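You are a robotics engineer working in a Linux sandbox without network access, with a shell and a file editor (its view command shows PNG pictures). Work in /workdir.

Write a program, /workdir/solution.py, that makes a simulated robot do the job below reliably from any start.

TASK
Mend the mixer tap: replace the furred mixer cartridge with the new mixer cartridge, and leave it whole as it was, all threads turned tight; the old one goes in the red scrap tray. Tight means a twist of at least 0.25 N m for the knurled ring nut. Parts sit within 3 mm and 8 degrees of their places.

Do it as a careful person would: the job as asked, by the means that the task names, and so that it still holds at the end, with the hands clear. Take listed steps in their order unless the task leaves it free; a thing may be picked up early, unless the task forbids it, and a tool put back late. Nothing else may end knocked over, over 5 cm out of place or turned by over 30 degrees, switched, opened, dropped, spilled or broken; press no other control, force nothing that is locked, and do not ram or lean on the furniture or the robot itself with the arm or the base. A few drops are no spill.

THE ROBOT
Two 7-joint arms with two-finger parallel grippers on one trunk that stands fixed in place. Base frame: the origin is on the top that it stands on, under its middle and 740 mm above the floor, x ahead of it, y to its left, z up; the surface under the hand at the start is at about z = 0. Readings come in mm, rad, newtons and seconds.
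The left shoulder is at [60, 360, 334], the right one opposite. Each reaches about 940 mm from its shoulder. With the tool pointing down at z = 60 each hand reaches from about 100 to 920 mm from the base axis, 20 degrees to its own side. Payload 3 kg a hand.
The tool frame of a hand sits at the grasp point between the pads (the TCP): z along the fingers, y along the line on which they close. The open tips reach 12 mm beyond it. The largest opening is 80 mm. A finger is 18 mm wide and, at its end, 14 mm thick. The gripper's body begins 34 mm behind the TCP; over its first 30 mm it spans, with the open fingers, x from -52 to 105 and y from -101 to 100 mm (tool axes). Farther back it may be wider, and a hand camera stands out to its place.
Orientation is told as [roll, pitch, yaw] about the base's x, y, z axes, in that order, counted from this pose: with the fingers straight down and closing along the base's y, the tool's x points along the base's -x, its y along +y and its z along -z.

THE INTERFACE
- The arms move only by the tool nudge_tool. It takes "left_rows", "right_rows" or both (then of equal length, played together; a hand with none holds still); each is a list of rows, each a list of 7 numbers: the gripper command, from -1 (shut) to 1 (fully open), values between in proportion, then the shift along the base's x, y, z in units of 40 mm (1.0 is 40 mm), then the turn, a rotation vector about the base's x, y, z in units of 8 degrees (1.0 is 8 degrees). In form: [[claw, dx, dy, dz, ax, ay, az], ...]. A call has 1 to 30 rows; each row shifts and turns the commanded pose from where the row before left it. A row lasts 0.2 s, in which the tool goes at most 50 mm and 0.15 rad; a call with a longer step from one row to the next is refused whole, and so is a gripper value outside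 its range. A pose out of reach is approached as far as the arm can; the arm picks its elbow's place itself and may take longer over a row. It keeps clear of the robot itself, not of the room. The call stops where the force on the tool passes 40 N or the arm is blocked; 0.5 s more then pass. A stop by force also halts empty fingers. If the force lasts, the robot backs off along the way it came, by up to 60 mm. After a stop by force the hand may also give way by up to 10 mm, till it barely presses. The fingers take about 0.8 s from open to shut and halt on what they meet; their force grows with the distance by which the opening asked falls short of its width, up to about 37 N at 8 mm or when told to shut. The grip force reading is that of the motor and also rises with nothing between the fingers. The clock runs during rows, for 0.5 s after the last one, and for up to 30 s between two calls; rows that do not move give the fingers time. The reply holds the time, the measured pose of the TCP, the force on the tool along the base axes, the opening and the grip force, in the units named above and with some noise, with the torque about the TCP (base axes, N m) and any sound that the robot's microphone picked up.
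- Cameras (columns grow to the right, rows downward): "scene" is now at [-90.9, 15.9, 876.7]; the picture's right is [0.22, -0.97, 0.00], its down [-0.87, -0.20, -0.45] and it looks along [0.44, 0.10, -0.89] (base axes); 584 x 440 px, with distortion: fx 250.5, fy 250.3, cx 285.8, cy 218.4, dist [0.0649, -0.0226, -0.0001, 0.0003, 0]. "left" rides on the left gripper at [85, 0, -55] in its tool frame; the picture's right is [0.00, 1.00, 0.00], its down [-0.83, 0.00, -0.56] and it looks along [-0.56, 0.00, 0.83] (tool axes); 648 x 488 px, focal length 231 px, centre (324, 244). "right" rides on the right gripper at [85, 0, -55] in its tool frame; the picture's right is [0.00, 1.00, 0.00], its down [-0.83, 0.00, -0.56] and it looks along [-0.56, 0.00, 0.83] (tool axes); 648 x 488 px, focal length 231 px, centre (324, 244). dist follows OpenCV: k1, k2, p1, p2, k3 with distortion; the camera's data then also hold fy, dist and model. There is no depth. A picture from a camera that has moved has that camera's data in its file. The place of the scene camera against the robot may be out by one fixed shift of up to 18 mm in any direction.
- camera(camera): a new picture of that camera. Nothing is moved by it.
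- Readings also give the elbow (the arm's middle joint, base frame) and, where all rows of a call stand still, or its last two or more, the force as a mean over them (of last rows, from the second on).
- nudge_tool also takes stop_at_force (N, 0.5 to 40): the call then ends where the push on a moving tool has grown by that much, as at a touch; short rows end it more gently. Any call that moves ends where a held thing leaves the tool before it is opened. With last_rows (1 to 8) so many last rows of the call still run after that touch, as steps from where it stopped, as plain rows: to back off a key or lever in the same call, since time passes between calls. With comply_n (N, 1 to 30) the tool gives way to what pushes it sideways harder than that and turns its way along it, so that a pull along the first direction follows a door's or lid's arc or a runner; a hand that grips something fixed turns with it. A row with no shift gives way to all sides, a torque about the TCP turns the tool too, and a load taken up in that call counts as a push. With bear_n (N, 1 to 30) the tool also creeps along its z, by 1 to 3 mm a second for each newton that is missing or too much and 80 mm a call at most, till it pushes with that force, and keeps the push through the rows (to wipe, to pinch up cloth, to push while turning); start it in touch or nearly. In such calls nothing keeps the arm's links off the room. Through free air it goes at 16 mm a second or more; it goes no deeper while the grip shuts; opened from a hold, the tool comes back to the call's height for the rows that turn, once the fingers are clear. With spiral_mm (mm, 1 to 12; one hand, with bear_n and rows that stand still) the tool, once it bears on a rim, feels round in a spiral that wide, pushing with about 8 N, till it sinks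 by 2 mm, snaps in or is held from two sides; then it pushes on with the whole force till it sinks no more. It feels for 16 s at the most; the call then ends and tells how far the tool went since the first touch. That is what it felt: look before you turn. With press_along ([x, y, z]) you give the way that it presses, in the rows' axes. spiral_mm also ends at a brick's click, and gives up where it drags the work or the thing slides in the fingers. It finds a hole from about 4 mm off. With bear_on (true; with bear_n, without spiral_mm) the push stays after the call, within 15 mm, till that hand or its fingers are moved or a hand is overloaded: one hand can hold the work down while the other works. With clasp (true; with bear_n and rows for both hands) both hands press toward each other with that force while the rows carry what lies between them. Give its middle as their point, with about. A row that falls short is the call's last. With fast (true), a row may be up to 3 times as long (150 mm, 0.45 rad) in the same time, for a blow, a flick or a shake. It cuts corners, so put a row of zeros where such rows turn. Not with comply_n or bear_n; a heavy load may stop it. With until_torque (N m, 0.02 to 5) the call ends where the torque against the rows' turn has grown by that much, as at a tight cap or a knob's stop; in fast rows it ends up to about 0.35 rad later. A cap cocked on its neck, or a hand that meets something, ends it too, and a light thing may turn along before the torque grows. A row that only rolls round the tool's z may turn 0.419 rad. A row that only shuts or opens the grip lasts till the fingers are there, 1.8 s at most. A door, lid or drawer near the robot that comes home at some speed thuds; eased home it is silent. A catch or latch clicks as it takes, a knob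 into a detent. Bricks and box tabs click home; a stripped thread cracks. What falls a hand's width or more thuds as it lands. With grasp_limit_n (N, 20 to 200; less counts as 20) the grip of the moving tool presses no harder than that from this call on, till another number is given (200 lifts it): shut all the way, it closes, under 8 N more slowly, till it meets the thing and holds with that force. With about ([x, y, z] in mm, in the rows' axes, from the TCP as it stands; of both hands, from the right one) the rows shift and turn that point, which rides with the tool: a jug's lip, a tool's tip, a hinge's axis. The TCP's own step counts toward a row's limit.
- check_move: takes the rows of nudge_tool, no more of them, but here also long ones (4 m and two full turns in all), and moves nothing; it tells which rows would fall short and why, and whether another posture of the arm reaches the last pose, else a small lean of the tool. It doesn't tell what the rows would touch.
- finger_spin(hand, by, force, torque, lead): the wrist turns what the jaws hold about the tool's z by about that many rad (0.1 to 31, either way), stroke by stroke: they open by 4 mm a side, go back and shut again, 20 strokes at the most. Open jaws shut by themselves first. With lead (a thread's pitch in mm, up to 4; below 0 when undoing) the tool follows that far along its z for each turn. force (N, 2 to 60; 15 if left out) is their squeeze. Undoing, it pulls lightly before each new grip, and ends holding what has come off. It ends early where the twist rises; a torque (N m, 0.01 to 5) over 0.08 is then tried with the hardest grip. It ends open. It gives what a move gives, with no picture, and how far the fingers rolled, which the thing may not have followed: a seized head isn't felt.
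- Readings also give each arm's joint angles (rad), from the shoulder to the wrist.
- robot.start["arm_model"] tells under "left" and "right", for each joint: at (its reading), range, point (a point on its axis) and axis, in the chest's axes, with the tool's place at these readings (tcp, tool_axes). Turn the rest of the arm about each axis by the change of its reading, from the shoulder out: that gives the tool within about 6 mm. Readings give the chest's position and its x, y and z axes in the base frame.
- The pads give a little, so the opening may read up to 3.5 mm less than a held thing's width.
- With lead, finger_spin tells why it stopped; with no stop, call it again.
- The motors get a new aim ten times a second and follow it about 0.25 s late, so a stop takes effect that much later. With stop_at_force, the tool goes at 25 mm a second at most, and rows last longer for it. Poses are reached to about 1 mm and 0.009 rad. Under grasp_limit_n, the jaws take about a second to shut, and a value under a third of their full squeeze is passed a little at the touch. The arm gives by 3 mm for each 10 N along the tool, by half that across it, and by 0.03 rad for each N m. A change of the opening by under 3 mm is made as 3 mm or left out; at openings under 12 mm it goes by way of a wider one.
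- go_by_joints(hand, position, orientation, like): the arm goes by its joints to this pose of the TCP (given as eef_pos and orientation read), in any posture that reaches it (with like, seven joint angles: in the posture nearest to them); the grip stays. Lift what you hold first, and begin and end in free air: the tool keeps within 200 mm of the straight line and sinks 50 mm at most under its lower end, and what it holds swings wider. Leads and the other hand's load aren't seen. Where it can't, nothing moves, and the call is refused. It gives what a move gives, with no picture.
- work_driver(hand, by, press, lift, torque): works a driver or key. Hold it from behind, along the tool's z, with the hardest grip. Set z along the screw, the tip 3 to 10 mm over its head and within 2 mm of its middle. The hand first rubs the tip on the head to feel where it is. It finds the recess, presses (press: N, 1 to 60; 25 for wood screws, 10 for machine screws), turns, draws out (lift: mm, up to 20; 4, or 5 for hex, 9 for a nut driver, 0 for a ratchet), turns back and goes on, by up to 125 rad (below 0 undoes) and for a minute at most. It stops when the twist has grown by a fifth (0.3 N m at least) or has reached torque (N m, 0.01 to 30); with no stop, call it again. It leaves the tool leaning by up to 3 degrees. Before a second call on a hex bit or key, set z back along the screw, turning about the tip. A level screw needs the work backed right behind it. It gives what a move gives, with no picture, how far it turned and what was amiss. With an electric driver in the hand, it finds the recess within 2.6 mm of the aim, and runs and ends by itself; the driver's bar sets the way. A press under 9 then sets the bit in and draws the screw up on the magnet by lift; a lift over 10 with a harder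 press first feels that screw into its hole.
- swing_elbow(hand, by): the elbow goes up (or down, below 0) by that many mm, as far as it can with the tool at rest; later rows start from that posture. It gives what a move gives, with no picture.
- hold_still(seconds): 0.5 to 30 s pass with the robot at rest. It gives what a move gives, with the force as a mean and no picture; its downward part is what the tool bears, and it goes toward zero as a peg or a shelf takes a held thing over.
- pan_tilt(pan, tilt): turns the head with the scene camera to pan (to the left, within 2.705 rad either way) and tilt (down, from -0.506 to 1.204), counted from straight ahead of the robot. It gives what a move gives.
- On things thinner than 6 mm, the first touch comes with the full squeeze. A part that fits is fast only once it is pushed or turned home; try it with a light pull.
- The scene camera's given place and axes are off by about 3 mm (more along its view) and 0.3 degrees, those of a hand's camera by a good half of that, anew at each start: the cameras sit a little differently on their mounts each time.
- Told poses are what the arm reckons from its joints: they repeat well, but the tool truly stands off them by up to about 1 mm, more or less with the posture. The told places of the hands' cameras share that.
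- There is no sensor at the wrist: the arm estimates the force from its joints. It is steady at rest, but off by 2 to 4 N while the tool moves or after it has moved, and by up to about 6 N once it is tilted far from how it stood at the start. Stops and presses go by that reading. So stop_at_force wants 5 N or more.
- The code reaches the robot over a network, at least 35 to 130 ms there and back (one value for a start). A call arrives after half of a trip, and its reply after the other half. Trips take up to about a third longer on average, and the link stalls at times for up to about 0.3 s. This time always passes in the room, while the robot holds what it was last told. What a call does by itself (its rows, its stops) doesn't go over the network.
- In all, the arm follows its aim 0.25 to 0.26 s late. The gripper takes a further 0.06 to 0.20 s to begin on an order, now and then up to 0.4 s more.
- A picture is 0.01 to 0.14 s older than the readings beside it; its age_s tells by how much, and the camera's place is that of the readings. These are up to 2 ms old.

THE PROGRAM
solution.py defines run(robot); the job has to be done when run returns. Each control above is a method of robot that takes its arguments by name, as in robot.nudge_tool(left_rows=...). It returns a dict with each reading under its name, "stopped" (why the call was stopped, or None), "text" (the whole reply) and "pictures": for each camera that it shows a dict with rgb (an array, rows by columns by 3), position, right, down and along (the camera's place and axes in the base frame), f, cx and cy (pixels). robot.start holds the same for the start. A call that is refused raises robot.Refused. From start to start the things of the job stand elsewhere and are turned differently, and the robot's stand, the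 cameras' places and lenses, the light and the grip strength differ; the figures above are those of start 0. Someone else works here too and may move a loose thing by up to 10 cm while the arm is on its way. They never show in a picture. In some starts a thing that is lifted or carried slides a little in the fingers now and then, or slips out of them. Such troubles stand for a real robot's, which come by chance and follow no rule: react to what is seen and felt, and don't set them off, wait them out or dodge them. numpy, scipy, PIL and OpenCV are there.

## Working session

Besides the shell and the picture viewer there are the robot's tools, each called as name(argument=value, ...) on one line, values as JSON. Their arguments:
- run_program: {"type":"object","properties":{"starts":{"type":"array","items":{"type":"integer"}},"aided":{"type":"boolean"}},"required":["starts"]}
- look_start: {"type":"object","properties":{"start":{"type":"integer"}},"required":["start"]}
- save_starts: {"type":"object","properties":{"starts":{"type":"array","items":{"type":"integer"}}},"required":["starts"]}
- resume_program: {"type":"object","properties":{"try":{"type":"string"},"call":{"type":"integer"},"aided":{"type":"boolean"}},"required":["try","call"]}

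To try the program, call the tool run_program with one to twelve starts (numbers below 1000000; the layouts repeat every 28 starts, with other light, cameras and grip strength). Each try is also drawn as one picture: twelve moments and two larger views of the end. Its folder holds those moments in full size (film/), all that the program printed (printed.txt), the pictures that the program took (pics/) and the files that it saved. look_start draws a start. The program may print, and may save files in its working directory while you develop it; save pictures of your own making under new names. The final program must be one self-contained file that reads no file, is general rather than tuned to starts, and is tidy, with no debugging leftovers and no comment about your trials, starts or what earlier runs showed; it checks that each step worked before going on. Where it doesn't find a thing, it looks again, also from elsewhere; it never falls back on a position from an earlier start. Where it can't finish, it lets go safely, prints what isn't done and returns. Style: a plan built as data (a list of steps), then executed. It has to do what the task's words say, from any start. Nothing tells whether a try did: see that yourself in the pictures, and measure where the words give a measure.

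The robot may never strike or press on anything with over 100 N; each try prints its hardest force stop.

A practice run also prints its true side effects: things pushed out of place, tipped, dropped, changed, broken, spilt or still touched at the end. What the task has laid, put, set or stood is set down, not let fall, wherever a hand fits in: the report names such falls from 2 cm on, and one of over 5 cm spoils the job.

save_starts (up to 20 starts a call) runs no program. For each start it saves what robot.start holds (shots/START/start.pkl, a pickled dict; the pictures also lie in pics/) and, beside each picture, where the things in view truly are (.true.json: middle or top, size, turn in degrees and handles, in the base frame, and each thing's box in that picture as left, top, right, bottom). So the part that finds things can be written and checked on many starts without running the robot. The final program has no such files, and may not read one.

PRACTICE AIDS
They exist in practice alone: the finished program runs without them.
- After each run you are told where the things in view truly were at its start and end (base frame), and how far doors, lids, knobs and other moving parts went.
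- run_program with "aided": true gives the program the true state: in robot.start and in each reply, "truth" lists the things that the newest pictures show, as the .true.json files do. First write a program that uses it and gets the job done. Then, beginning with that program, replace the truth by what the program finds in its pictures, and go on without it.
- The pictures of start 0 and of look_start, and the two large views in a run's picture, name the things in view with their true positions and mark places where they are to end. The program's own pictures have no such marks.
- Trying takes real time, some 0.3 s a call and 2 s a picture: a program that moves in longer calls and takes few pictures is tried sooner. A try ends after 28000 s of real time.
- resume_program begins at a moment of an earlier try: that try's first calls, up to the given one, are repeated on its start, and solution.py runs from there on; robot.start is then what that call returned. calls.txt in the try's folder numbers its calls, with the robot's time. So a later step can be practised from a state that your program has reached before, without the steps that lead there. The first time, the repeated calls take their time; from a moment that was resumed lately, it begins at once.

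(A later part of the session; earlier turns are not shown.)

View /workdir/m0.png

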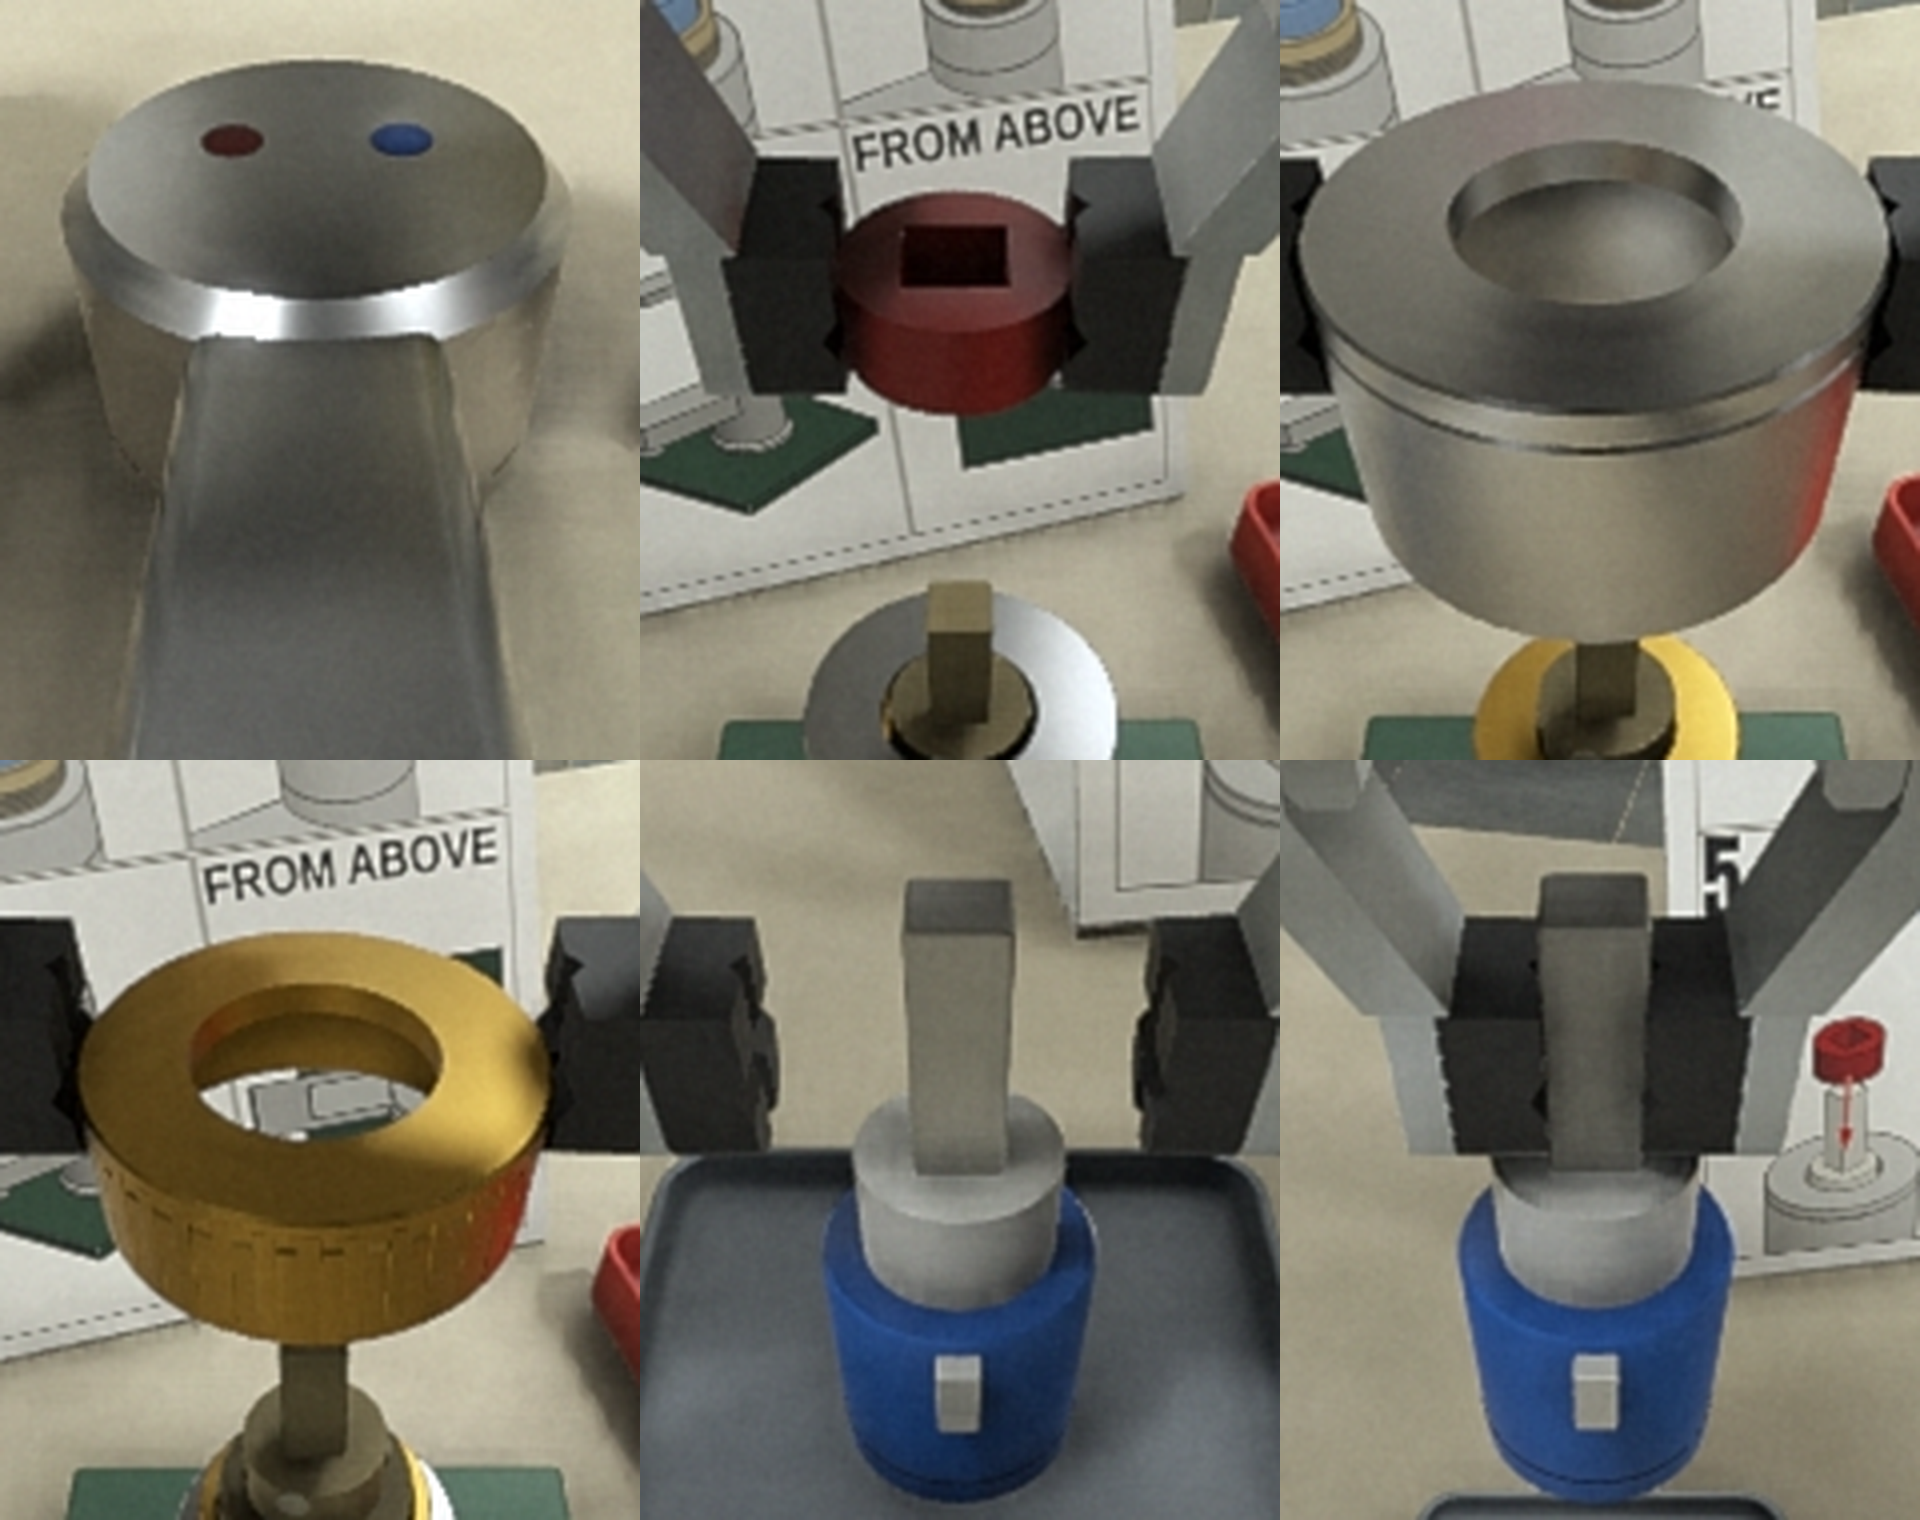

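View /workdir/m1.png

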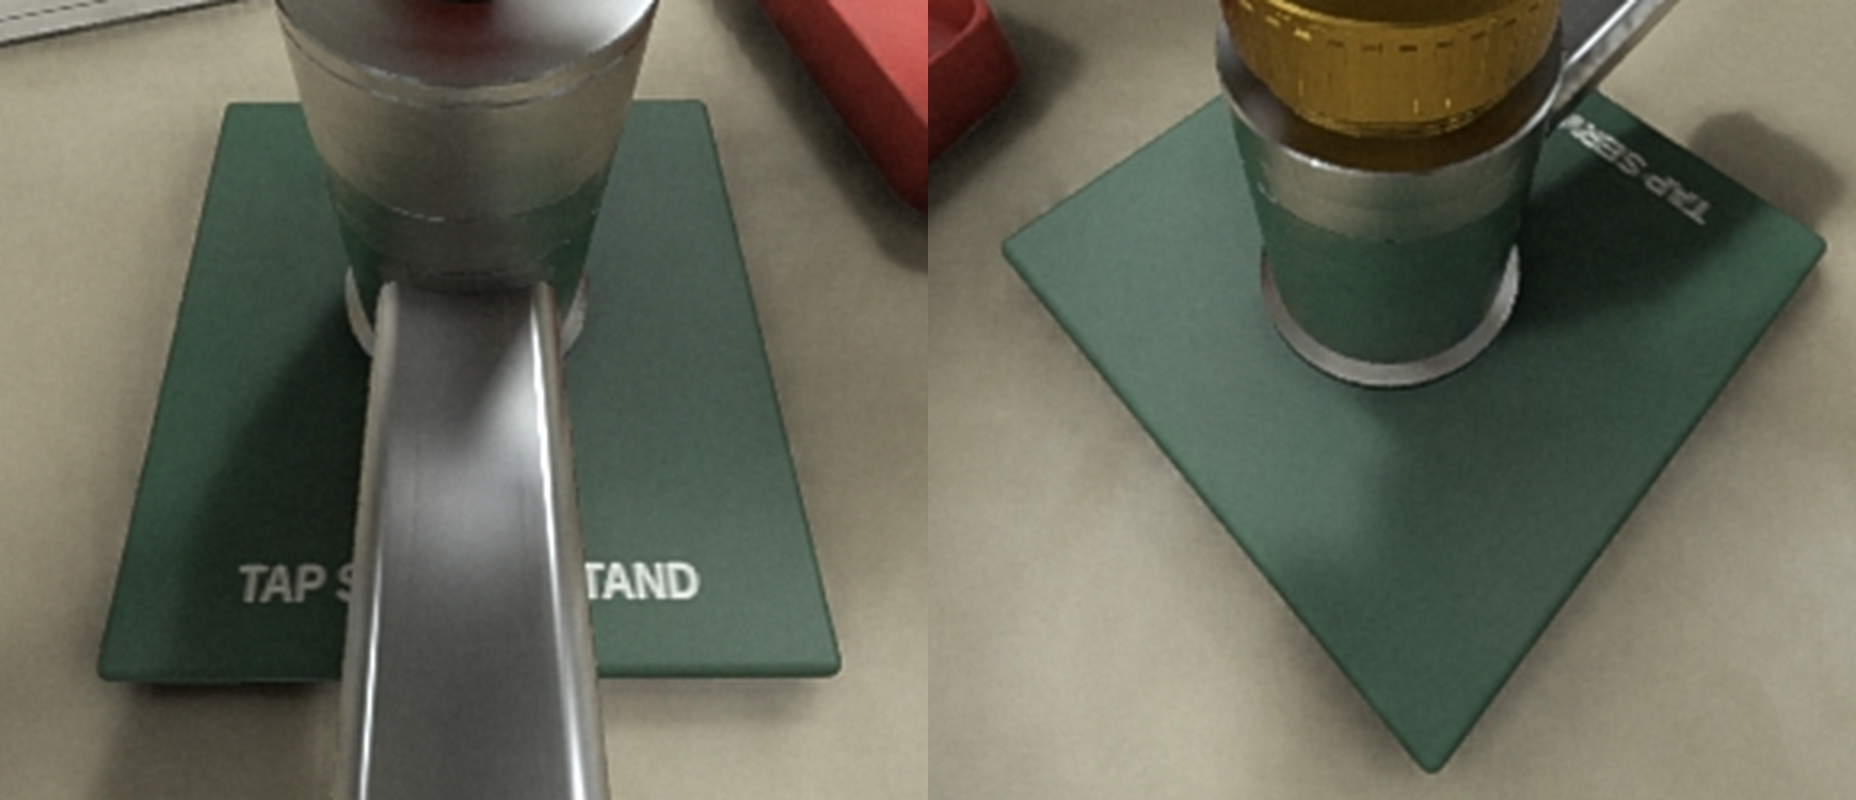

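```bash
mkdir -p /workdir/src; cd /workdir; cat > src/a_geometry.py <<'EOF'
"""Replace the cartridge of a mixer tap. Lengths are in mm, angles in rad, forces in N.

Every thing has a 4x4 pose with its origin on its underside, z up its axis and x towards its
front (spout, handle, lug, printed face). The job itself is the list PLAN at the end.
"""
from dataclasses import dataclass, field

import cv2
import numpy as np
from scipy.ndimage import map_coordinates
from scipy.optimize import least_squares
from scipy.sparse.csgraph import dijkstra
from scipy.spatial.transform import Rotation

DEG = np.pi / 180
HANDS = ('left', 'right')
OTHER = {'left': 'right', 'right': 'left'}


class Failure(Exception):
    """A step could not be done."""


class Slipped(Failure):
    """The held part has left the fingers."""


# ---------------------------------------------------------------------------------- poses

def spin(axis, angle):
    """Rotation matrices about the x, y or z axis (0, 1, 2)."""
    angle = np.asarray(angle, float)
    i, j = (axis + 1) % 3, (axis + 2) % 3
    matrix = np.zeros(angle.shape + (3, 3))
    matrix[..., axis, axis] = 1
    matrix[..., i, i] = matrix[..., j, j] = np.cos(angle)
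    matrix[..., j, i] = np.sin(angle)
    matrix[..., i, j] = -np.sin(angle)
    return matrix


def pose(x=0.0, y=0.0, z=0.0, heading=0.0, pitch=0.0):
    result = np.eye(4)
    result[:3, :3] = spin(2, heading) @ spin(1, pitch)
    result[:3, 3] = x, y, z
    return result


def twisted(step):
    """The pose made of a shift and a rotation vector."""
    result = pose(*step[:3])
    result[:3, :3] = Rotation.from_rotvec(step[3:]).as_matrix()
    return result


def difference(start, end):
    """Shift and rotation vector from one pose to another, in base axes."""
    turn = Rotation.from_matrix(end[:3, :3] @ start[:3, :3].T).as_rotvec()
    return np.r_[end[:3, 3] - start[:3, 3], turn]


def raised(place, height):
    return pose(z=height) @ place


def heading_of(place):
    return np.arctan2(place[1, 0] - place[0, 1], place[0, 0] + place[1, 1])


def tilt_of(place):
    return np.arccos(min(1.0, abs(place[2, 2])))


def apart(a, b):
    """Level distance between two poses."""
    return np.linalg.norm(a[:2, 3] - b[:2, 3])


def wrap(angle, period=2 * np.pi):
    return (angle + period / 2) % period - period / 2


def carry(place, points):
    return points @ place[:3, :3].T + place[:3, 3]


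FINGERS_DOWN = np.diag([1.0, -1.0, -1.0, 1.0])
ZERO_ORIENTATION = np.diag([-1.0, 1.0, -1.0])


def grasp(height, side=0.0, lean=0.0):
    """Tool pose on a thing's axis; the hand camera is towards the angle `side` from its front."""
    return pose(z=height, heading=side, pitch=lean) @ FINGERS_DOWN


# ----------------------------------------------------------------------------------- arms

SHOULDER = {'left': np.array([60.0, 360.0, 334.0]), 'right': np.array([60.0, -360.0, 334.0])}
MIRROR = {'left': -1, 'right': 1}
UPPER_ARM, ELBOW_OFFSET, FOREARM, WRIST_OFFSET, TOOL = 316.0, 82.5, 384.0, 88.0, 207.0
LINKS = np.array([[0, 0, 0], [0, 0, 0], [ELBOW_OFFSET, 0, UPPER_ARM], [-ELBOW_OFFSET, 0, FOREARM],
                  [0, 0, 0], [-WRIST_OFFSET, 0, 0], [0, 0, TOOL]])
JOINT_MIN = np.array([-2.862, -1.728, -2.862, 0.5, -2.862, -0.576, -3.648])
JOINT_MAX = np.array([2.862, 1.728, 2.862, 3.037, 2.862, 3.124, 2.077])


def beads(start, end, radius, count):
    """A row of balls (x, y, z, radius)."""
    return [(*centre, radius) for centre in np.linspace(start, end, count)]


LINK_BALLS = [np.array(balls) for balls in (
    beads((0, 0, 0), (0, -75, 0), 56, 3) + beads((0, -40, -70), (0, 0, -150), 58, 2),
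    beads((0, 0, 0), (0, 75, 0), 56, 3) + beads((0, 45, 70), (0, 0, 160), 58, 3),
    beads((-82.5, 0, -110), (-40, 30, -30), 56, 3) + beads((0, 0, 0), (0, 58, 0), 55, 2),
    beads((82.5, -58, -384), (0, 0, -290), 56, 4) + [(0, 0, -230, 56)],
    beads((0, 10, -190), (0, 80, -120), 48, 3) + beads((0, 85, -70), (0, 80, 0), 46, 2)
    + [(0, 35, 0, 50)],
    beads((88, -8, 0), (0, 0, 0), 50, 3) + [(0, 0, -38, 45), (0, 0, 45, 45)],
    beads((0, -72, -75), (0, 72, -75), 33, 5) + beads((0, -80, -54), (0, 80, -54), 22, 6)
    + [(0, 0, -122, 46), (-28, 0, -58, 24), (50, 0, -75, 22), (85, 0, -58, 26)])]
SHOULDER_BALLS = sum(len(balls) for balls in LINK_BALLS[:2])
INNER_BALLS = sum(len(balls) for balls in LINK_BALLS[:5])


def link_frames(hand, joints):
    """Axes and origins of the seven links for each row of joint angles; the last is the tool."""
    joints = np.atleast_2d(joints)
    axes, origin = np.eye(3), np.tile(SHOULDER[hand], (len(joints), 1))
    all_axes, origins = [], []
    for k, link in enumerate(LINKS):
        axes = axes @ (spin(1, joints[:, k]) if k % 2 else spin(2, MIRROR[hand] * joints[:, k]))
        origin = origin + axes @ link
        all_axes.append(axes)
        origins.append(origin)
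    return np.stack(all_axes, 1), np.stack(origins, 1)


def tool_pose(hand, joints):
    axes, origins = link_frames(hand, joints)
    result = pose(*origins[0, -1])
    result[:3, :3] = axes[0, -1]
    return result


def arm_balls(hand, joints, load=()):
    """Centres and radii of balls that cover the arm, and of the extra ones at the tool."""
    axes, origins = link_frames(hand, joints)
    groups = [(k, balls * (1, MIRROR[hand], 1, 1)) for k, balls in enumerate(LINK_BALLS)]
    groups.append((6, np.reshape(load, (-1, 4))))
    centres = [origins[:, k, None] + balls[:, :3] @ axes[:, k].transpose(0, 2, 1)
               for k, balls in groups]
    return np.concatenate(centres, 1), np.concatenate([balls[:, 3] for _, balls in groups])


def joint_room(joints):
    return np.minimum(joints - JOINT_MIN, JOINT_MAX - joints).min(-1)


def angle_about(a, b, axis):
    return np.arctan2((np.cross(a, b) * axis).sum(-1), (a * b).sum(-1))


def postures(hand, target):
    """Joint angles that give the tool pose: one row per solution and angle of the last joint."""
    mirror, tool_z = MIRROR[hand], target[:3, 2]
    q7 = np.arange(JOINT_MIN[6], JOINT_MAX[6], 0.04)
    wrist_x, axis6 = (target[:3, :3] @ spin(2, -mirror * q7))[:, :, :2].transpose(2, 0, 1)
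    wrist = target[:3, 3] - TOOL * tool_z + WRIST_OFFSET * wrist_x - SHOULDER[hand]
    span = np.linalg.norm(wrist, axis=1, keepdims=True)
    line = wrist / span
    upper, fore = np.hypot(UPPER_ARM, ELBOW_OFFSET), np.hypot(FOREARM, ELBOW_OFFSET)
    found = []
    with np.errstate(invalid='ignore'):
        at_shoulder = (np.arccos((upper ** 2 + span ** 2 - fore ** 2) / (2 * upper * span))
                       + np.arctan2(ELBOW_OFFSET, UPPER_ARM))
        at_wrist = (np.arccos((fore ** 2 + span ** 2 - upper ** 2) / (2 * fore * span))
                    + np.arctan2(ELBOW_OFFSET, FOREARM))
        along_x, along_z = (line * wrist_x).sum(1, keepdims=True), line @ tool_z[:, None]
        for wrist_sign in (1, -1):
            q6 = (np.arctan2(-along_x, along_z)
                  + wrist_sign * np.arccos(np.cos(at_wrist) / np.hypot(along_x, along_z)))
            axis5 = np.cos(q6) * tool_z - np.sin(q6) * wrist_x
            outward = (line * np.cos(at_wrist) - axis5) / np.sin(at_wrist)
            axis3 = line * np.cos(at_shoulder) + outward * np.sin(at_shoulder)
            axis4 = np.cross(outward, line)
            for sign in (1, -1):
                q1 = np.arctan2(sign * axis3[:, 1], sign * axis3[:, 0])
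                axis2 = spin(2, q1)[:, :, 1]
                found.append(np.column_stack([
                    mirror * q1, sign * np.arccos(axis3[:, 2]),
                    mirror * angle_about(axis2, axis4, axis3), at_shoulder + at_wrist,
                    mirror * angle_about(axis4, axis6, axis5), wrap(q6 - 1.3) + 1.3, q7]))
        found = np.concatenate(found)
        return found[joint_room(found) > 0.1]


def follow(hand, joints, step, parts=6):
    """The postures that the arm passes when the tool makes a straight step (shift and turn)."""
    units = np.array([1e-3] * 3 + [1.0] * 3)
    start, passed = tool_pose(hand, joints), [np.array(joints, float)]
    for share in np.arange(1, parts + 1) / parts:
        goal = twisted(np.asarray(step) * share)
        goal[:3, 3] += start[:3, 3]
        goal[:3, :3] = goal[:3, :3] @ start[:3, :3]
        now = passed[-1]
        for _ in range(3):
            axes, origins = (item[0] for item in link_frames(hand, now))
            hinges = np.array([axes[k, :, 1] if k % 2 else MIRROR[hand] * axes[k, :, 2]
                               for k in range(7)])
            jacobian = np.hstack([np.cross(hinges, origins[6] - origins), hinges]) * units
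            error = difference(tool_pose(hand, now), goal) * units
            now = now + jacobian @ np.linalg.solve(jacobian.T @ jacobian + 1e-5 * np.eye(6), error)
        passed.append(now)
    return np.array(passed)


# ------------------------------------------------------------------------------ obstacles

def block(centre, half, radius=0.0, pitch=0.0):
    """A box that is grown by a radius."""
    return pose(*centre, pitch=pitch), np.array(half, float), radius


def column(radius, height):
    return block((0, 0, height / 2), (0.6 * radius, 0.6 * radius, height / 2 - 0.2 * radius),
                 0.4 * radius)


def placed(place, blocks):
    return [(place @ frame, half, radius) for frame, half, radius in blocks]


def block_gap(blocks, centres, radii):
    """For each posture, the least gap between its balls and the blocks."""
    gap = np.full(len(centres), np.inf)
    for frame, half, radius in blocks:
        beyond = np.abs((centres - frame[:3, 3]) @ frame[:3, :3]) - half
        distance = np.linalg.norm(np.maximum(beyond, 0), axis=-1) + np.minimum(beyond.max(-1), 0)
        gap = np.minimum(gap, (distance - radius - radii).min(-1))
    return gap


def ball_gap(centres, radii, other_centres, other_radii):
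    squares = ((centres ** 2).sum(-1)[:, :, None] + (other_centres ** 2).sum(-1)[:, None]
               - 2 * centres @ other_centres.transpose(0, 2, 1))
    return (np.sqrt(np.maximum(squares, 0)) - radii[:, None] - other_radii).min((1, 2))


TRUNK = [block((-80, 0, 475), (0, 0, 385), 25, pitch=-0.197), block((-100, 0, 880), (0, 0, 0), 80),
         column(50, 80), block((-12, 0, 98), (83, 20, 13), 5)]
ARM_FOOT = {hand: block((19, SHOULDER[hand][1], 60), (78, 60, 45), 35) for hand in HANDS}
ARM_POST = {hand: block((60, SHOULDER[hand][1], 240), (0, 0, 100), 60) for hand in HANDS}
TABLE = block((0, 0, -100), (2000, 2000, 100))
ROOM = [block((0, 1200, 0), (2000, 520, 330)), block((0, -1200, 0), (2000, 520, 330)),
        block((-1000, 0, 0), (520, 2000, 330))]
UNSEEN = block((0, 0, 0), (2000, 2000, 90))


def robot_gap(hand, centres, radii, other_joints=None):
    """Gap between an arm's balls and the rest of the robot."""
    outer = centres[:, INNER_BALLS:], radii[INNER_BALLS:]
    gaps = [block_gap(TRUNK + [ARM_FOOT[OTHER[hand]], ARM_POST[OTHER[hand]]], centres, radii),
            block_gap([ARM_FOOT[hand]], *outer),
            ball_gap(*outer, centres[:, :SHOULDER_BALLS], radii[:SHOULDER_BALLS])]
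    if other_joints is not None:
        gaps.append(ball_gap(centres, radii, *arm_balls(OTHER[hand], other_joints)))
    return np.min(gaps, 0)


def awkwardness(joints):
    """How far postures are from the plain one with the elbow up and the joints well in range."""
    return (10 * np.abs(joints[..., 2]) + 8 * np.abs(joints[..., 4])
            + 80 * np.maximum(0, 0.35 - joint_room(joints)))


def between(start, end, step=0.04):
    return np.linspace(start, end, int(np.abs(end - start).max() / step) + 2)


def find_path(hand, start, goal, slack, banned=()):
    """Postures from start to goal between which `slack` stays positive, or None."""
    rng = np.random.default_rng(len(banned))
    nodes = [start[None], goal[None]]
    for end in (start, goal):
        nodes += [follow(hand, end, (0, 0, 240, 0, 0, 0), 4)[1:], end + rng.normal(0, 0.2, (30, 7))]
    upright = start + rng.uniform(-0.2, 1.2, (120, 1)) * (goal - start)
    upright[:, [0, 6]] += rng.normal(0, 0.35, (120, 2))
    upright[:, [1, 3]] = rng.uniform((-0.9, 0.8), (0.8, 2.6), (120, 2))
    upright[:, [2, 4]] *= rng.uniform(0, 1, (120, 1))
    upright[:, 5] = np.pi - upright[:, 1] - upright[:, 3]
    nodes = np.concatenate(nodes + [upright])
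    usable = (joint_room(nodes) > 0.08) & (slack(nodes) > 0)
    usable[:2] = True
    nodes = nodes[usable]
    weights = np.array([1.0, 1.0, 0.8, 0.8, 0.5, 0.5, 0.3])
    cost = np.linalg.norm((nodes[:, None] - nodes) * weights, axis=-1) + 0.15
    for a, b in banned:
        i, j = (np.abs(nodes - end).max(1).argmin() for end in (a, b))
        cost[i, j] = cost[j, i] = 0
    clear = set()
    for _ in range(1500):
        before = dijkstra(cost, indices=0, return_predecessors=True)[1]
        if before[1] < 0:
            return None
        route = [1]
        while route[0]:
            route.insert(0, before[route[0]])
        for i, j in zip(route, route[1:]):
            if (i, j) not in clear and slack(between(nodes[i], nodes[j])).min() < 0:
                cost[i, j] = cost[j, i] = 0
                break
            clear.add((i, j))
        else:
            return nodes[route]
    return None


def rest_postures(hand):
    """Postures with the hand held high, for every bearing of the arm."""
    return np.array([(-MIRROR[hand] * outward, q2, 0, q4, 0, np.pi - q2 - q4, -0.8)
                     for outward in np.arange(-10, 151, 10) * DEG
                     for q2, q4 in ((-0.45, 1.3), (0.0, 0.9), (0.4, 0.7))])
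EOF
cat > dev/t4.py <<'EOF'
import sys,pickle,time; sys.path.insert(0,'src')
from a_geometry import *
for s in range(28):
    d=pickle.load(open(f'shots/{s}/start.pkl','rb'))
    out=[]
    for h in HANDS:
        q=np.array(d[h+'_joint angles']); T=tool_pose(h,q)
        Q=postures(h,T); 
        out.append((np.round(np.linalg.norm(T[:3,3]-d[h+'_eef_pos']),1),len(Q),np.round(max(np.abs(difference(tool_pose(h,x),T)).max() for x in Q),6)))
    if s<3: print(s,out)
for h in HANDS:
  for q in rest_postures(h)[[3,4,5,37,38]]: print(h,np.round(q,2),np.round(tool_pose(h,q)[:3,3]), robot_gap(h,*arm_balls(h,q)))
t=time.time(); F=follow('right',np.array(d['right_joint angles']),(0,0,100,0,0,1.)); print(np.round(F,2),time.time()-t)
EOF
python3 dev/t4.py; cat dev/e10.py dev/e11.py | head -90
```

```text
0 [(np.float64(0.5), 90, np.float64(0.0)), (np.float64(0.7), 78, np.float64(0.0))]
1 [(np.float64(0.5), 88, np.float64(0.0)), (np.float64(0.5), 46, np.float64(0.0))]
2 [(np.float64(0.2), 85, np.float64(0.0)), (np.float64(1.1), 53, np.float64(0.0))]
left [ 0.   -0.45  0.    1.3   0.    2.29 -0.8 ] [319. 360. 763.] [224.38152381]
left [ 0.    0.    0.    0.9   0.    2.24 -0.8 ] [480. 360. 746.] [224.38152381]
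left [ 0.    0.4   0.    0.7   0.    2.04 -0.8 ] [652. 360. 634.] [224.38152381]
left [ 1.92  0.    0.    0.9   0.    2.24 -0.8 ] [-84. -35. 746.] [-85.91761194]
left [ 1.92  0.4   0.    0.7   0.    2.04 -0.8 ] [-142. -196.  634.] [-56.20922731]
right [-0.   -0.45  0.    1.3   0.    2.29 -0.8 ] [ 319. -360.  763.] [224.38152381]
right [-0.    0.    0.    0.9   0.    2.24 -0.8 ] [ 480. -360.  746.] [224.38152381]
right [-0.    0.4   0.    0.7   0.    2.04 -0.8 ] [ 652. -360.  634.] [224.38152381]
right [-1.92  0.    0.    0.9   0.    2.24 -0.8 ] [ -84. -755.  746.] [255.8021718]
right [-1.92  0.4   0.    0.7   0.    2.04 -0.8 ] [-142. -916.  634.] [255.8021718]
[[ 4.9000e-01  3.1000e-01  5.0000e-02  1.5800e+00 -2.0000e-02  1.2500e+00
   5.5000e-01]
 [ 8.8000e-01  1.0500e+00 -3.8000e-01 -5.1000e+00  2.6000e-01  7.1800e+00
   3.0000e-02]
 [ 1.5950e+01  1.8870e+01 -4.0070e+01 -1.2567e+02 -7.5300e+01  4.6090e+01
  -1.0920e+02]
 [ 1.4230e+01  1.8050e+01 -3.2740e+01 -1.1221e+02 -8.3030e+01  3.2740e+01
  -1.0471e+02]
 [ 1.8580e+01  2.2860e+01 -3.5300e+01 -7.4490e+01 -5.7720e+01  2.8590e+01
  -1.1227e+02]
 [ 1.3370e+01  8.5100e+00 -4.7710e+01 -8.7180e+01 -4.5530e+01  2.3210e+01
  -1.0574e+02]
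 [ 1.3640e+01  1.8900e+00 -4.6570e+01 -8.6580e+01 -3.7180e+01  1.5790e+01
  -1.0503e+02]] 0.024384498596191406
np.set_printoptions(precision=3,suppress=True,linewidth=150)
def run(robot):
    b=B(robot); b.g['right']=-1
    h='right'
    c=np.array([227.8,63.0])
    def J(): return np.array(b.last[h+'_joint angles'])
    def rows(r,**k): return b.call('nudge_tool',right_rows=r,**k)
    b.grip(h,60); b.move(h,[*c,123]); b.move(h,[*c,122]);b.rep(h)
    for i in range(8):
        b.grip(h,0); b.rep(h,'grip')
        y0=b.last[h+'_orientation'][2]
        r=rows([[-1,0,0,-0.033/40,0,0,-1.]]*16,until_torque=0.35); b.rep(h,'turn'); st=r['stopped']
        r=b.pic(h); show(r,'nut','mixer tap')
        if st:
            b.call('hold_still',seconds=1); b.rep(h,'still')
            for k in range(5):
                r=rows([[-1,0,0,0,0,0,-.15]]); b.rep(h,'more')
                if abs(r[h+'_moment'][2])>0.7: break
            r=b.pic(h); show(r,'nut','mixer tap')
        b.grip(h,60); b.rep(h,'open');r=b.pic(h); show(r,'nut','mixer tap')
        b.move(h,[*c,121.5],down(2.785),rstep=0.14); b.rep(h,'back'); print(J())
        if st: break
np.set_printoptions(precision=3,suppress=True,linewidth=150)
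def run(robot):
    b=B(robot); b.g['right']=.8
    h='right'
    c=np.array([227.2,65.6]); R=down(np.radians(-19))
    b.move(h,[*c,200]); b.move(h,None,down(1.2)); b.move(h,None,R); b.rep(h)
    def fetch(P,z,w,R):
        b.grip(h,w); b.move(h,[*P,200],R); b.move(h,[*P,z+20],R); b.move(h,[*P,z],R,step=5); b.rep(h); b.grip(h,0); b.rep(h,'grip')
        b.move(h,[*P,200],R)
    def fit(R,z0,z1,name,fmax,w):
        b.move(h,[*c,200],R); b.move(h,[*c,z0],R,step=5); b.rep(h); r=b.pic(h); show(r,name,'new')
        b.move(h,[*c,z1],R,step=2,stop_at_force=7); b.rep(h,'touch'); r=b.pic(h); show(r,name)
        for i in range(12):
            r=b.rel(h,[0,0,-1.2]); b.rep(h,'push')
            if r[h+'_contact_force'][2]>fmax: break
        r=b.pic(h); show(r,name)
        b.grip(h,w); b.rep(h,'open'); b.move(h,[*c,200]); r=b.pic(h); show(r,name,'mixer tap','new')
    fetch([430.3,-189.3],27,75,R); fit(R,150,115,'shroud',20,75)
    fetch([431.8,-279.8],13,40,R); fit(down(np.radians(-26)),168,130,'stop ring',25,40)
    a=np.radians(-126-90); P=np.array([482,-267])-27.5*np.array([np.cos(a),np.sin(a)])
    fetch(P,20,70,down(np.radians(-36))); fit(down(np.radians(-25)),180,145,'lever',12,70)
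```

```bash
cd /workdir; python3 - <<'EOF'
p='src/a_geometry.py'; s=open(p).read()
s=s.replace("""            jacobian = np.hstack([np.cross(hinges, origins[6] - origins), hinges]) * units
""","""            levers = origins[6] - np.vstack([SHOULDER[hand], origins[:6]])
            jacobian = np.hstack([np.cross(hinges, levers), hinges]) * units
""")
s=s.replace('''def rest_postures(hand):
    """Postures with the hand held high, for every bearing of the arm."""
    return np.array([(-MIRROR[hand] * outward, q2, 0, q4, 0, np.pi - q2 - q4, -0.8)
                     for outward in np.arange(-10, 151, 10) * DEG
                     for q2, q4 in ((-0.45, 1.3), (0.0, 0.9), (0.4, 0.7))])
''','''def rest_posture(outward, q2=0.0, q4=0.9):
    """The hand held high, with the arm turned outward from straight ahead."""
    return np.array([-outward, q2, 0, q4, 0, np.pi - q2 - q4, -0.8])


REST_POSTURES = np.array([rest_posture(outward, *bend) for outward in np.arange(-10, 151, 10) * DEG
                          for bend in ((-0.45, 1.3), (0.0, 0.9), (0.3, 0.75))])
''')
s=s.replace("JOINT_MAX[6], 0.04)","JOINT_MAX[6], 0.025)")
open(p,'w').write(s)
EOF
sed -i 's/rest_postures(h)/REST_POSTURES/' dev/t4.py; python3 dev/t4.py | tail -14; ls runs/017_start9; tail -5 runs/017_start9/calls.txt | cut -c1-300; grep -n "^ *\(T\|push\|touch\|open\)" runs/017_start9/printed.txt | cut -c1-200 | tail -50
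```

```text
left [-1.92  0.    0.    0.9   0.    2.24 -0.8 ] [-84. 755. 746.] [255.8021718]
left [-1.92  0.3   0.    0.75  0.    2.09 -0.8 ] [-129.  879.  667.] [255.8021718]
right [-0.   -0.45  0.    1.3   0.    2.29 -0.8 ] [ 319. -360.  763.] [224.38152381]
right [-0.    0.    0.    0.9   0.    2.24 -0.8 ] [ 480. -360.  746.] [224.38152381]
right [-0.    0.3   0.    0.75  0.    2.09 -0.8 ] [ 612. -360.  667.] [224.38152381]
right [-1.92  0.    0.    0.9   0.    2.24 -0.8 ] [ -84. -755.  746.] [255.8021718]
right [-1.92  0.3   0.    0.75  0.    2.09 -0.8 ] [-129. -879.  667.] [255.8021718]
[[ 0.49  0.31  0.05  1.58 -0.02  1.25  0.55]
 [ 0.48  0.3   0.07  1.55 -0.02  1.29  0.38]
 [ 0.46  0.3   0.09  1.51 -0.03  1.33  0.22]
 [ 0.45  0.3   0.1   1.47 -0.03  1.37  0.05]
 [ 0.43  0.3   0.12  1.42 -0.04  1.42 -0.11]
 [ 0.42  0.31  0.14  1.37 -0.04  1.46 -0.27]
 [ 0.41  0.32  0.16  1.32 -0.05  1.51 -0.44]] 0.01962447166442871
calls.txt
film
film.png
pics
printed.txt
solution.py
320 579.6 s nudge_tool
321 579.6 s camera
322 581.1 s nudge_tool
323 582.0 s nudge_tool
324 582.1 s camera
6:   T new mixer cartridge [226.0, 66.0, 114.0] [35.0, 38.0, 79.0] -116.0 0 [75.0, 154.0]
7:   T stop ring [227.0, 65.0, 160.0] [24.0, 24.0, 10.0] -116.0 0 [155.0, 165.0]
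8:touch t 546.2 p [227.6, 65.7, 139.4] o [0.002, -0.002, 0.612] F [0.5, 0.5, 0.4] M [0.03, -0.02, 0.01] w 22.9 gf 35.6 stop stopped in row 17 (right hand): the force on the tool changed by as much as 
10:   T stop ring [227.0, 66.0, 132.0] [24.0, 24.0, 10.0] -116.0 0 [127.0, 137.0]
11:push t 547.0 p [227.6, 65.9, 139.3] o [0.002, -0.004, 0.612] F [0.6, 0.0, 3.1] M [0.03, -0.01, 0.03] w 22.9 gf 36.0 stop 
12:push t 547.8 p [227.7, 66.1, 139.3] o [0.002, -0.004, 0.612] F [0.2, -1.0, 6.4] M [0.0, 0.0, 0.04] w 22.9 gf 35.9 stop 
13:push t 548.6 p [227.8, 66.1, 139.3] o [0.002, -0.004, 0.612] F [-0.4, 0.5, 8.9] M [-0.05, 0.0, 0.02] w 22.9 gf 36.2 stop 
14:push t 549.3 p [227.8, 66.2, 139.3] o [0.002, -0.004, 0.612] F [-1.4, -2.4, 15.7] M [-0.03, 0.04, 0.01] w 22.9 gf 36.4 stop 
15:push t 550.1 p [227.8, 66.2, 139.3] o [0.002, -0.005, 0.613] F [-1.6, -3.8, 19.1] M [-0.05, 0.03, 0.03] w 22.9 gf 35.8 stop 
16:push t 550.9 p [227.8, 66.2, 139.3] o [0.002, -0.007, 0.612] F [0.9, -1.5, 20.0] M [-0.07, -0.01, 0.01] w 22.9 gf 36.6 stop 
17:push t 551.6 p [227.8, 66.3, 139.2] o [0.002, -0.009, 0.611] F [1.1, -2.5, 22.8] M [0.01, 0.0, 0.01] w 22.9 gf 35.8 stop 
18:push t 552.4 p [228.0, 66.4, 139.1] o [0.002, -0.007, 0.613] F [-1.5, -4.3, 27.6] M [-0.03, 0.06, 0.02] w 22.9 gf 36.0 stop 
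20:   T stop ring [228.0, 66.0, 132.0] [24.0, 24.0, 10.0] -116.0 0 [127.0, 137.0]
21:open t 554.0 p [227.7, 66.1, 139.1] o [0.001, -0.005, 0.61] F [1.0, 1.0, -0.1] M [-0.02, -0.06, -0.1] w 39.8 gf 0.1 stop 
23:   T mixer tap [201.0, 76.0, 53.0] [150.0, 185.0, 105.0] -112.0 0 [0.0, 105.0]
24:   T new mixer cartridge [226.0, 66.0, 114.0] [35.0, 38.0, 79.0] -116.0 0 [75.0, 154.0]
25:   T stop ring [228.0, 66.0, 132.0] [24.0, 24.0, 10.0] -116.0 0 [127.0, 137.0]
31:   T tap lever [201.0, 77.0, 178.0] [48.0, 104.0, 36.0] -115.0 0 [160.0, 196.0]
32:touch t 576.5 p [227.7, 65.3, 153.4] o [0.003, 0.002, -0.436] F [0.3, 0.2, -0.2] M [-0.01, -0.13, 0.04] w 47.6 gf 36.1 stop stopped in row 16 (right hand): the force on the tool changed by as much 
34:   T tap lever [202.0, 78.0, 151.0] [48.0, 104.0, 36.0] -115.0 0 [133.0, 169.0]
35:push t 577.3 p [227.8, 65.4, 153.4] o [0.003, 0.002, -0.436] F [-0.2, -0.7, 2.9] M [-0.04, -0.1, 0.05] w 47.6 gf 36.3 stop 
36:push t 578.1 p [227.8, 65.5, 153.4] o [0.005, 0.002, -0.436] F [-0.4, 0.6, 5.7] M [-0.02, -0.08, 0.04] w 47.6 gf 36.6 stop 
37:push t 578.8 p [227.8, 65.5, 153.3] o [0.007, 0.001, -0.438] F [1.4, -1.1, 9.4] M [-0.04, -0.1, 0.05] w 47.6 gf 36.1 stop 
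38:push t 579.6 p [227.9, 65.7, 153.3] o [0.005, 0.002, -0.436] F [-1.7, -3.0, 14.3] M [-0.05, -0.07, 0.03] w 47.6 gf 36.2 stop 
40:   T tap lever [202.0, 78.0, 151.0] [48.0, 104.0, 36.0] -115.0 0 [133.0, 169.0]
41:open t 581.1 p [227.9, 65.6, 153.3] o [0.004, 0.002, -0.436] F [0.2, -0.2, 0.7] M [0.08, -0.11, 0.05] w 69.7 gf 0.0 stop 
43:   T mixer tap [201.0, 76.0, 53.0] [150.0, 185.0, 105.0] -112.0 0 [0.0, 105.0]
44:   T tap lever [202.0, 78.0, 150.0] [48.0, 104.0, 36.0] -116.0 2 [130.0, 170.0]
```

```bash
cd /workdir; cat > src/c_rig.py <<'EOF'


# --------------------------------------------------------------------------------- motion

ROBOT_MARGIN, ROOM_MARGIN = 12.0, 15.0
TRAVEL_MARGIN = 20.0


@dataclass
class Stance:
    """A way to come straight down to a thing: the grasp and the postures from there upward."""
    hand: str
    hold: np.ndarray
    line: np.ndarray
    merit: float


class Rig:
    """The robot's readings and moves, and the places of the things that it has to avoid."""

    def __init__(self, robot):
        self.robot, self.reading = robot, robot.start
        self.opening = {hand: 80.0 for hand in HANDS}
        self.at = {}
        self.held = self.holder = self.in_hand = None

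    def call(self, control, **arguments):
        """Make a move; tell why it was stopped, if it was."""
        self.reading = getattr(self.robot, control)(**arguments)
        if self.held and self.width(self.holder) < THINGS[self.held].width - 5:
            raise Slipped(f'the {self.held} has left the fingers')
        return self.reading['stopped']

    def tool(self, hand):
        result = pose(*self.reading[hand + '_eef_pos'])
        turn = Rotation.from_euler('xyz', self.reading[hand + '_orientation'])
        result[:3, :3] = turn.as_matrix() @ ZERO_ORIENTATION
        return result

    def joints(self, hand):
        return np.array(self.reading[hand + '_joint angles'], float)

    def force(self, hand):
        return np.array(self.reading[hand + '_contact_force'], float)

    def twist(self, hand):
        return self.reading[hand + '_moment'][2]

    def width(self, hand):
        return self.reading[hand + '_grip_width']

    def rows(self, hand, step, pace):
        step = np.r_[step, np.zeros(6 - len(step))]
        count = max(np.linalg.norm(step[:3]) / pace, np.linalg.norm(step[3:]) / 0.14)
        count = int(count) + 1
        row = np.r_[self.opening[hand] / 40 - 1, step[:3] / 40, step[3:] / (8 * DEG)]
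        row[1:] /= count
        return [row.tolist()] * count

    def step(self, hand, step, pace=20.0, **options):
        """Shift and turn the tool's aim, by `pace` mm a row at most."""
        rows = self.rows(hand, step, pace)
        for first in range(0, len(rows), 30):
            stopped = self.call('nudge_tool', **{hand + '_rows': rows[first:first + 30]}, **options)
            if stopped:
                return stopped
        return None

    def move(self, hand, target, within=1.5, pace=20.0):
        """Go straight to a pose in free air, correcting what the arm falls short."""
        for _ in range(4):
            error = difference(self.tool(hand), target)
            if np.linalg.norm(error * (1, 1, 1, 80, 80, 40)) < within:
                return
            if self.step(hand, error, pace):
                raise Failure(f'the {hand} arm was stopped: {self.reading["stopped"]}')
        if np.linalg.norm(difference(self.tool(hand), target)[:3]) > within + 3:
            raise Failure(f'the {hand} hand does not get where it should')

    def grip(self, hand, opening):
        self.opening[hand] = float(np.clip(opening, 0, 80))
        self.step(hand, np.zeros(3))

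    def blocks(self, ignore=()):
        return ROOM + [item for name, place in self.at.items() if name not in ignore
                       for item in placed(place, THINGS[name].blocks)]

    def load(self, hand):
        """Balls that cover the fingers and what they hold, in the tool's frame."""
        half = self.width(hand) / 2
        balls = [(0, side * (half + out), z, radius) for side in (1, -1)
                 for out, z, radius in ((7, 2, 12), (22, -20, 16))]
        if self.held and hand == self.holder:
            cover = np.array(THINGS[self.held].balls)
            balls += list(np.c_[carry(self.in_hand, cover[:, :3]), cover[:, 3]])
        return balls

    def slack(self, hand, joints, blocks, other_joints=None, load=()):
        """How much more room than they need the postures have."""
        centres, radii = arm_balls(hand, joints, load)
        return np.minimum(robot_gap(hand, centres, radii, other_joints) - ROBOT_MARGIN,
                          block_gap(blocks, centres, radii) - ROOM_MARGIN)

    def best_rest(self, hand, line):
        """The rest posture of the other arm that leaves this arm most room, and that room."""
        mine, idle = arm_balls(hand, line), self.joints(OTHER[hand])
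        choices = np.vstack([idle, REST_POSTURES])
        gaps = np.array([ball_gap(*mine, *arm_balls(OTHER[hand], rest)).min() for rest in choices])
        effort = np.abs(choices - idle).max(1)
        best = np.argmax(np.minimum(gaps, 70) - 5 * effort - 8 * (effort > 0))
        return choices[best], gaps[best] - ROBOT_MARGIN

    def stances(self, place, options, rise, ignore=(), keep=6):
        """Stances at a place, best first, from options (hand, grasp, bonus)."""
        def merit(joints, slack):
            return np.minimum(slack, 35) + 2 * np.minimum(slack - 12, 0) - awkwardness(joints)

        blocks, ranked, found = self.blocks(ignore), [], []
        for hand, hold, bonus in options:
            joints = postures(hand, place @ hold)
            if len(joints):
                joints = joints[np.argsort(awkwardness(joints))[:60]]
                merits = merit(joints, self.slack(hand, joints, blocks))
                ranked.append((merits.max() + bonus, bonus, hand, hold, joints[merits.argmax()]))
        for _, bonus, hand, hold, joints in sorted(ranked, key=lambda item: -item[0])[:3 * keep]:
            line = follow(hand, joints, (0, 0, rise, 0, 0, 0), 4)
            short = difference(tool_pose(hand, line[-1]), raised(place @ hold, rise))
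            if np.abs(short).max() > 1 or joint_room(line).min() < 0.08:
                continue
            slack = np.minimum(self.slack(hand, line, blocks), self.best_rest(hand, line)[1])
            if slack.min() > 0:
                found.append(Stance(hand, hold, line, merit(line, slack).min() + bonus))
        return sorted(found, key=lambda stance: -stance.merit)[:keep]

    def path(self, hand, goal, banned=()):
        start, idle = self.joints(hand), self.joints(OTHER[hand])
        blocks, load = self.blocks() + [CLUTTER if self.at else UNSEEN], self.load(hand)

        def spare(joints):
            return self.slack(hand, joints, blocks, idle, load) - TRAVEL_MARGIN

        ends = np.array([start, goal])
        lack = np.maximum(0, 4 - spare(ends))

        def eased(joints):
            nearness = np.clip(1.5 - np.abs(joints[:, None] - ends)[..., :6].max(-1) / 0.4, 0, 1)
            return spare(joints) + (lack * nearness).max(1)

        return find_path(hand, start, goal, eased, banned)

    def glide(self, hand, start, end):
        """Go by the joints between two postures, in pieces along which the tool runs straight."""
        way = link_frames(hand, np.linspace(start, end, 11))[1][:, -1]
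        if (np.linalg.norm(way - np.linspace(way[0], way[-1], 11), axis=1).max() > 110
                or way[:, 2].min() < min(way[0, 2], way[-1, 2]) - 30):
            self.glide(hand, start, (start + end) / 2)
            self.glide(hand, (start + end) / 2, end)
            return
        target = tool_pose(hand, end)
        angles = Rotation.from_matrix(target[:3, :3] @ ZERO_ORIENTATION).as_euler('xyz')
        if self.call('go_by_joints', hand=hand, position=target[:3, 3].tolist(),
                     orientation=angles.tolist(), like=end.tolist()):
            raise Failure(f'the {hand} arm was stopped on its way: {self.reading["stopped"]}')

    def travel(self, hand, goal):
        """Bring an arm to a posture round all obstacles; tell whether there was a way."""
        banned = []
        for _ in range(6):
            route = self.path(hand, goal, banned)
            if route is None:
                return False
            try:
                for leg in zip(route, route[1:]):
                    self.glide(hand, *leg)
                return True
            except self.robot.Refused:
                banned.append(leg)
        return False

    def rest(self, hand):
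        return self.travel(hand, rest_posture(110 * DEG))

    def make_way(self, hand, line):
        """Move the other arm out of the way of this arm's postures, if it is in it."""
        other = OTHER[hand]
        rest = self.best_rest(hand, line)[0]
        if np.array_equal(rest, self.joints(other)) or self.travel(other, rest):
            return True
        return self.travel(hand, rest_posture(0)) and self.travel(other, rest)

    def approach(self, stances):
        """Go to the top of the first stance that can be reached, and return it."""
        for stance in stances:
            if self.make_way(stance.hand, stance.line) and self.travel(stance.hand, stance.line[-1]):
                return stance
        raise Failure('no arm can get there')
EOF
python3 - <<'EOF'
p='/workdir/src/a_geometry.py'; s=open(p).read()
s=s.replace("TABLE = block((0, 0, -100), (2000, 2000, 100))\n","CLUTTER = block((0, 0, 0), (2000, 2000, 25))\n")
s=s.replace("UNSEEN = block((0, 0, 0), (2000, 2000, 90))","UNSEEN = block((0, 0, 0), (2000, 2000, 290))")
s=s.replace("ROOM = [block((0, 1200, 0), (2000, 520, 330)), block((0, -1200, 0), (2000, 520, 330)),\n        block((-1000, 0, 0), (520, 2000, 330))]","ROOM = [block((0, 0, -100), (2000, 2000, 100)), block((-1000, 0, 0), (520, 2000, 330)),\n        block((0, 1200, 0), (2000, 500, 330)), block((0, -1200, 0), (2000, 500, 330))]")
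open(p,'w').write(s)
EOF
cat > dev/x_survey.py <<'EOF'

THINGS={}
def run(robot):
    import pickle
    rig=Rig(robot)
    up=rig.rows('left',(0,0,150),25)
    print(rig.call('nudge_tool',left_rows=up,right_rows=up))
    for h in HANDS:
        print(h,rig.rest(h),rig.reading['t'],rig.joints(h),rig.reading['text'][-300:] if h=='left' else '')
    rig.call('pan_tilt',pan=0,tilt=1.204)
    r=robot.camera(camera='scene')
    pickle.dump(r,open('scene.pkl','wb'))
EOF
cat src/a_geometry.py src/c_rig.py dev/x_survey.py > solution.py
```

```text
(no output)
```

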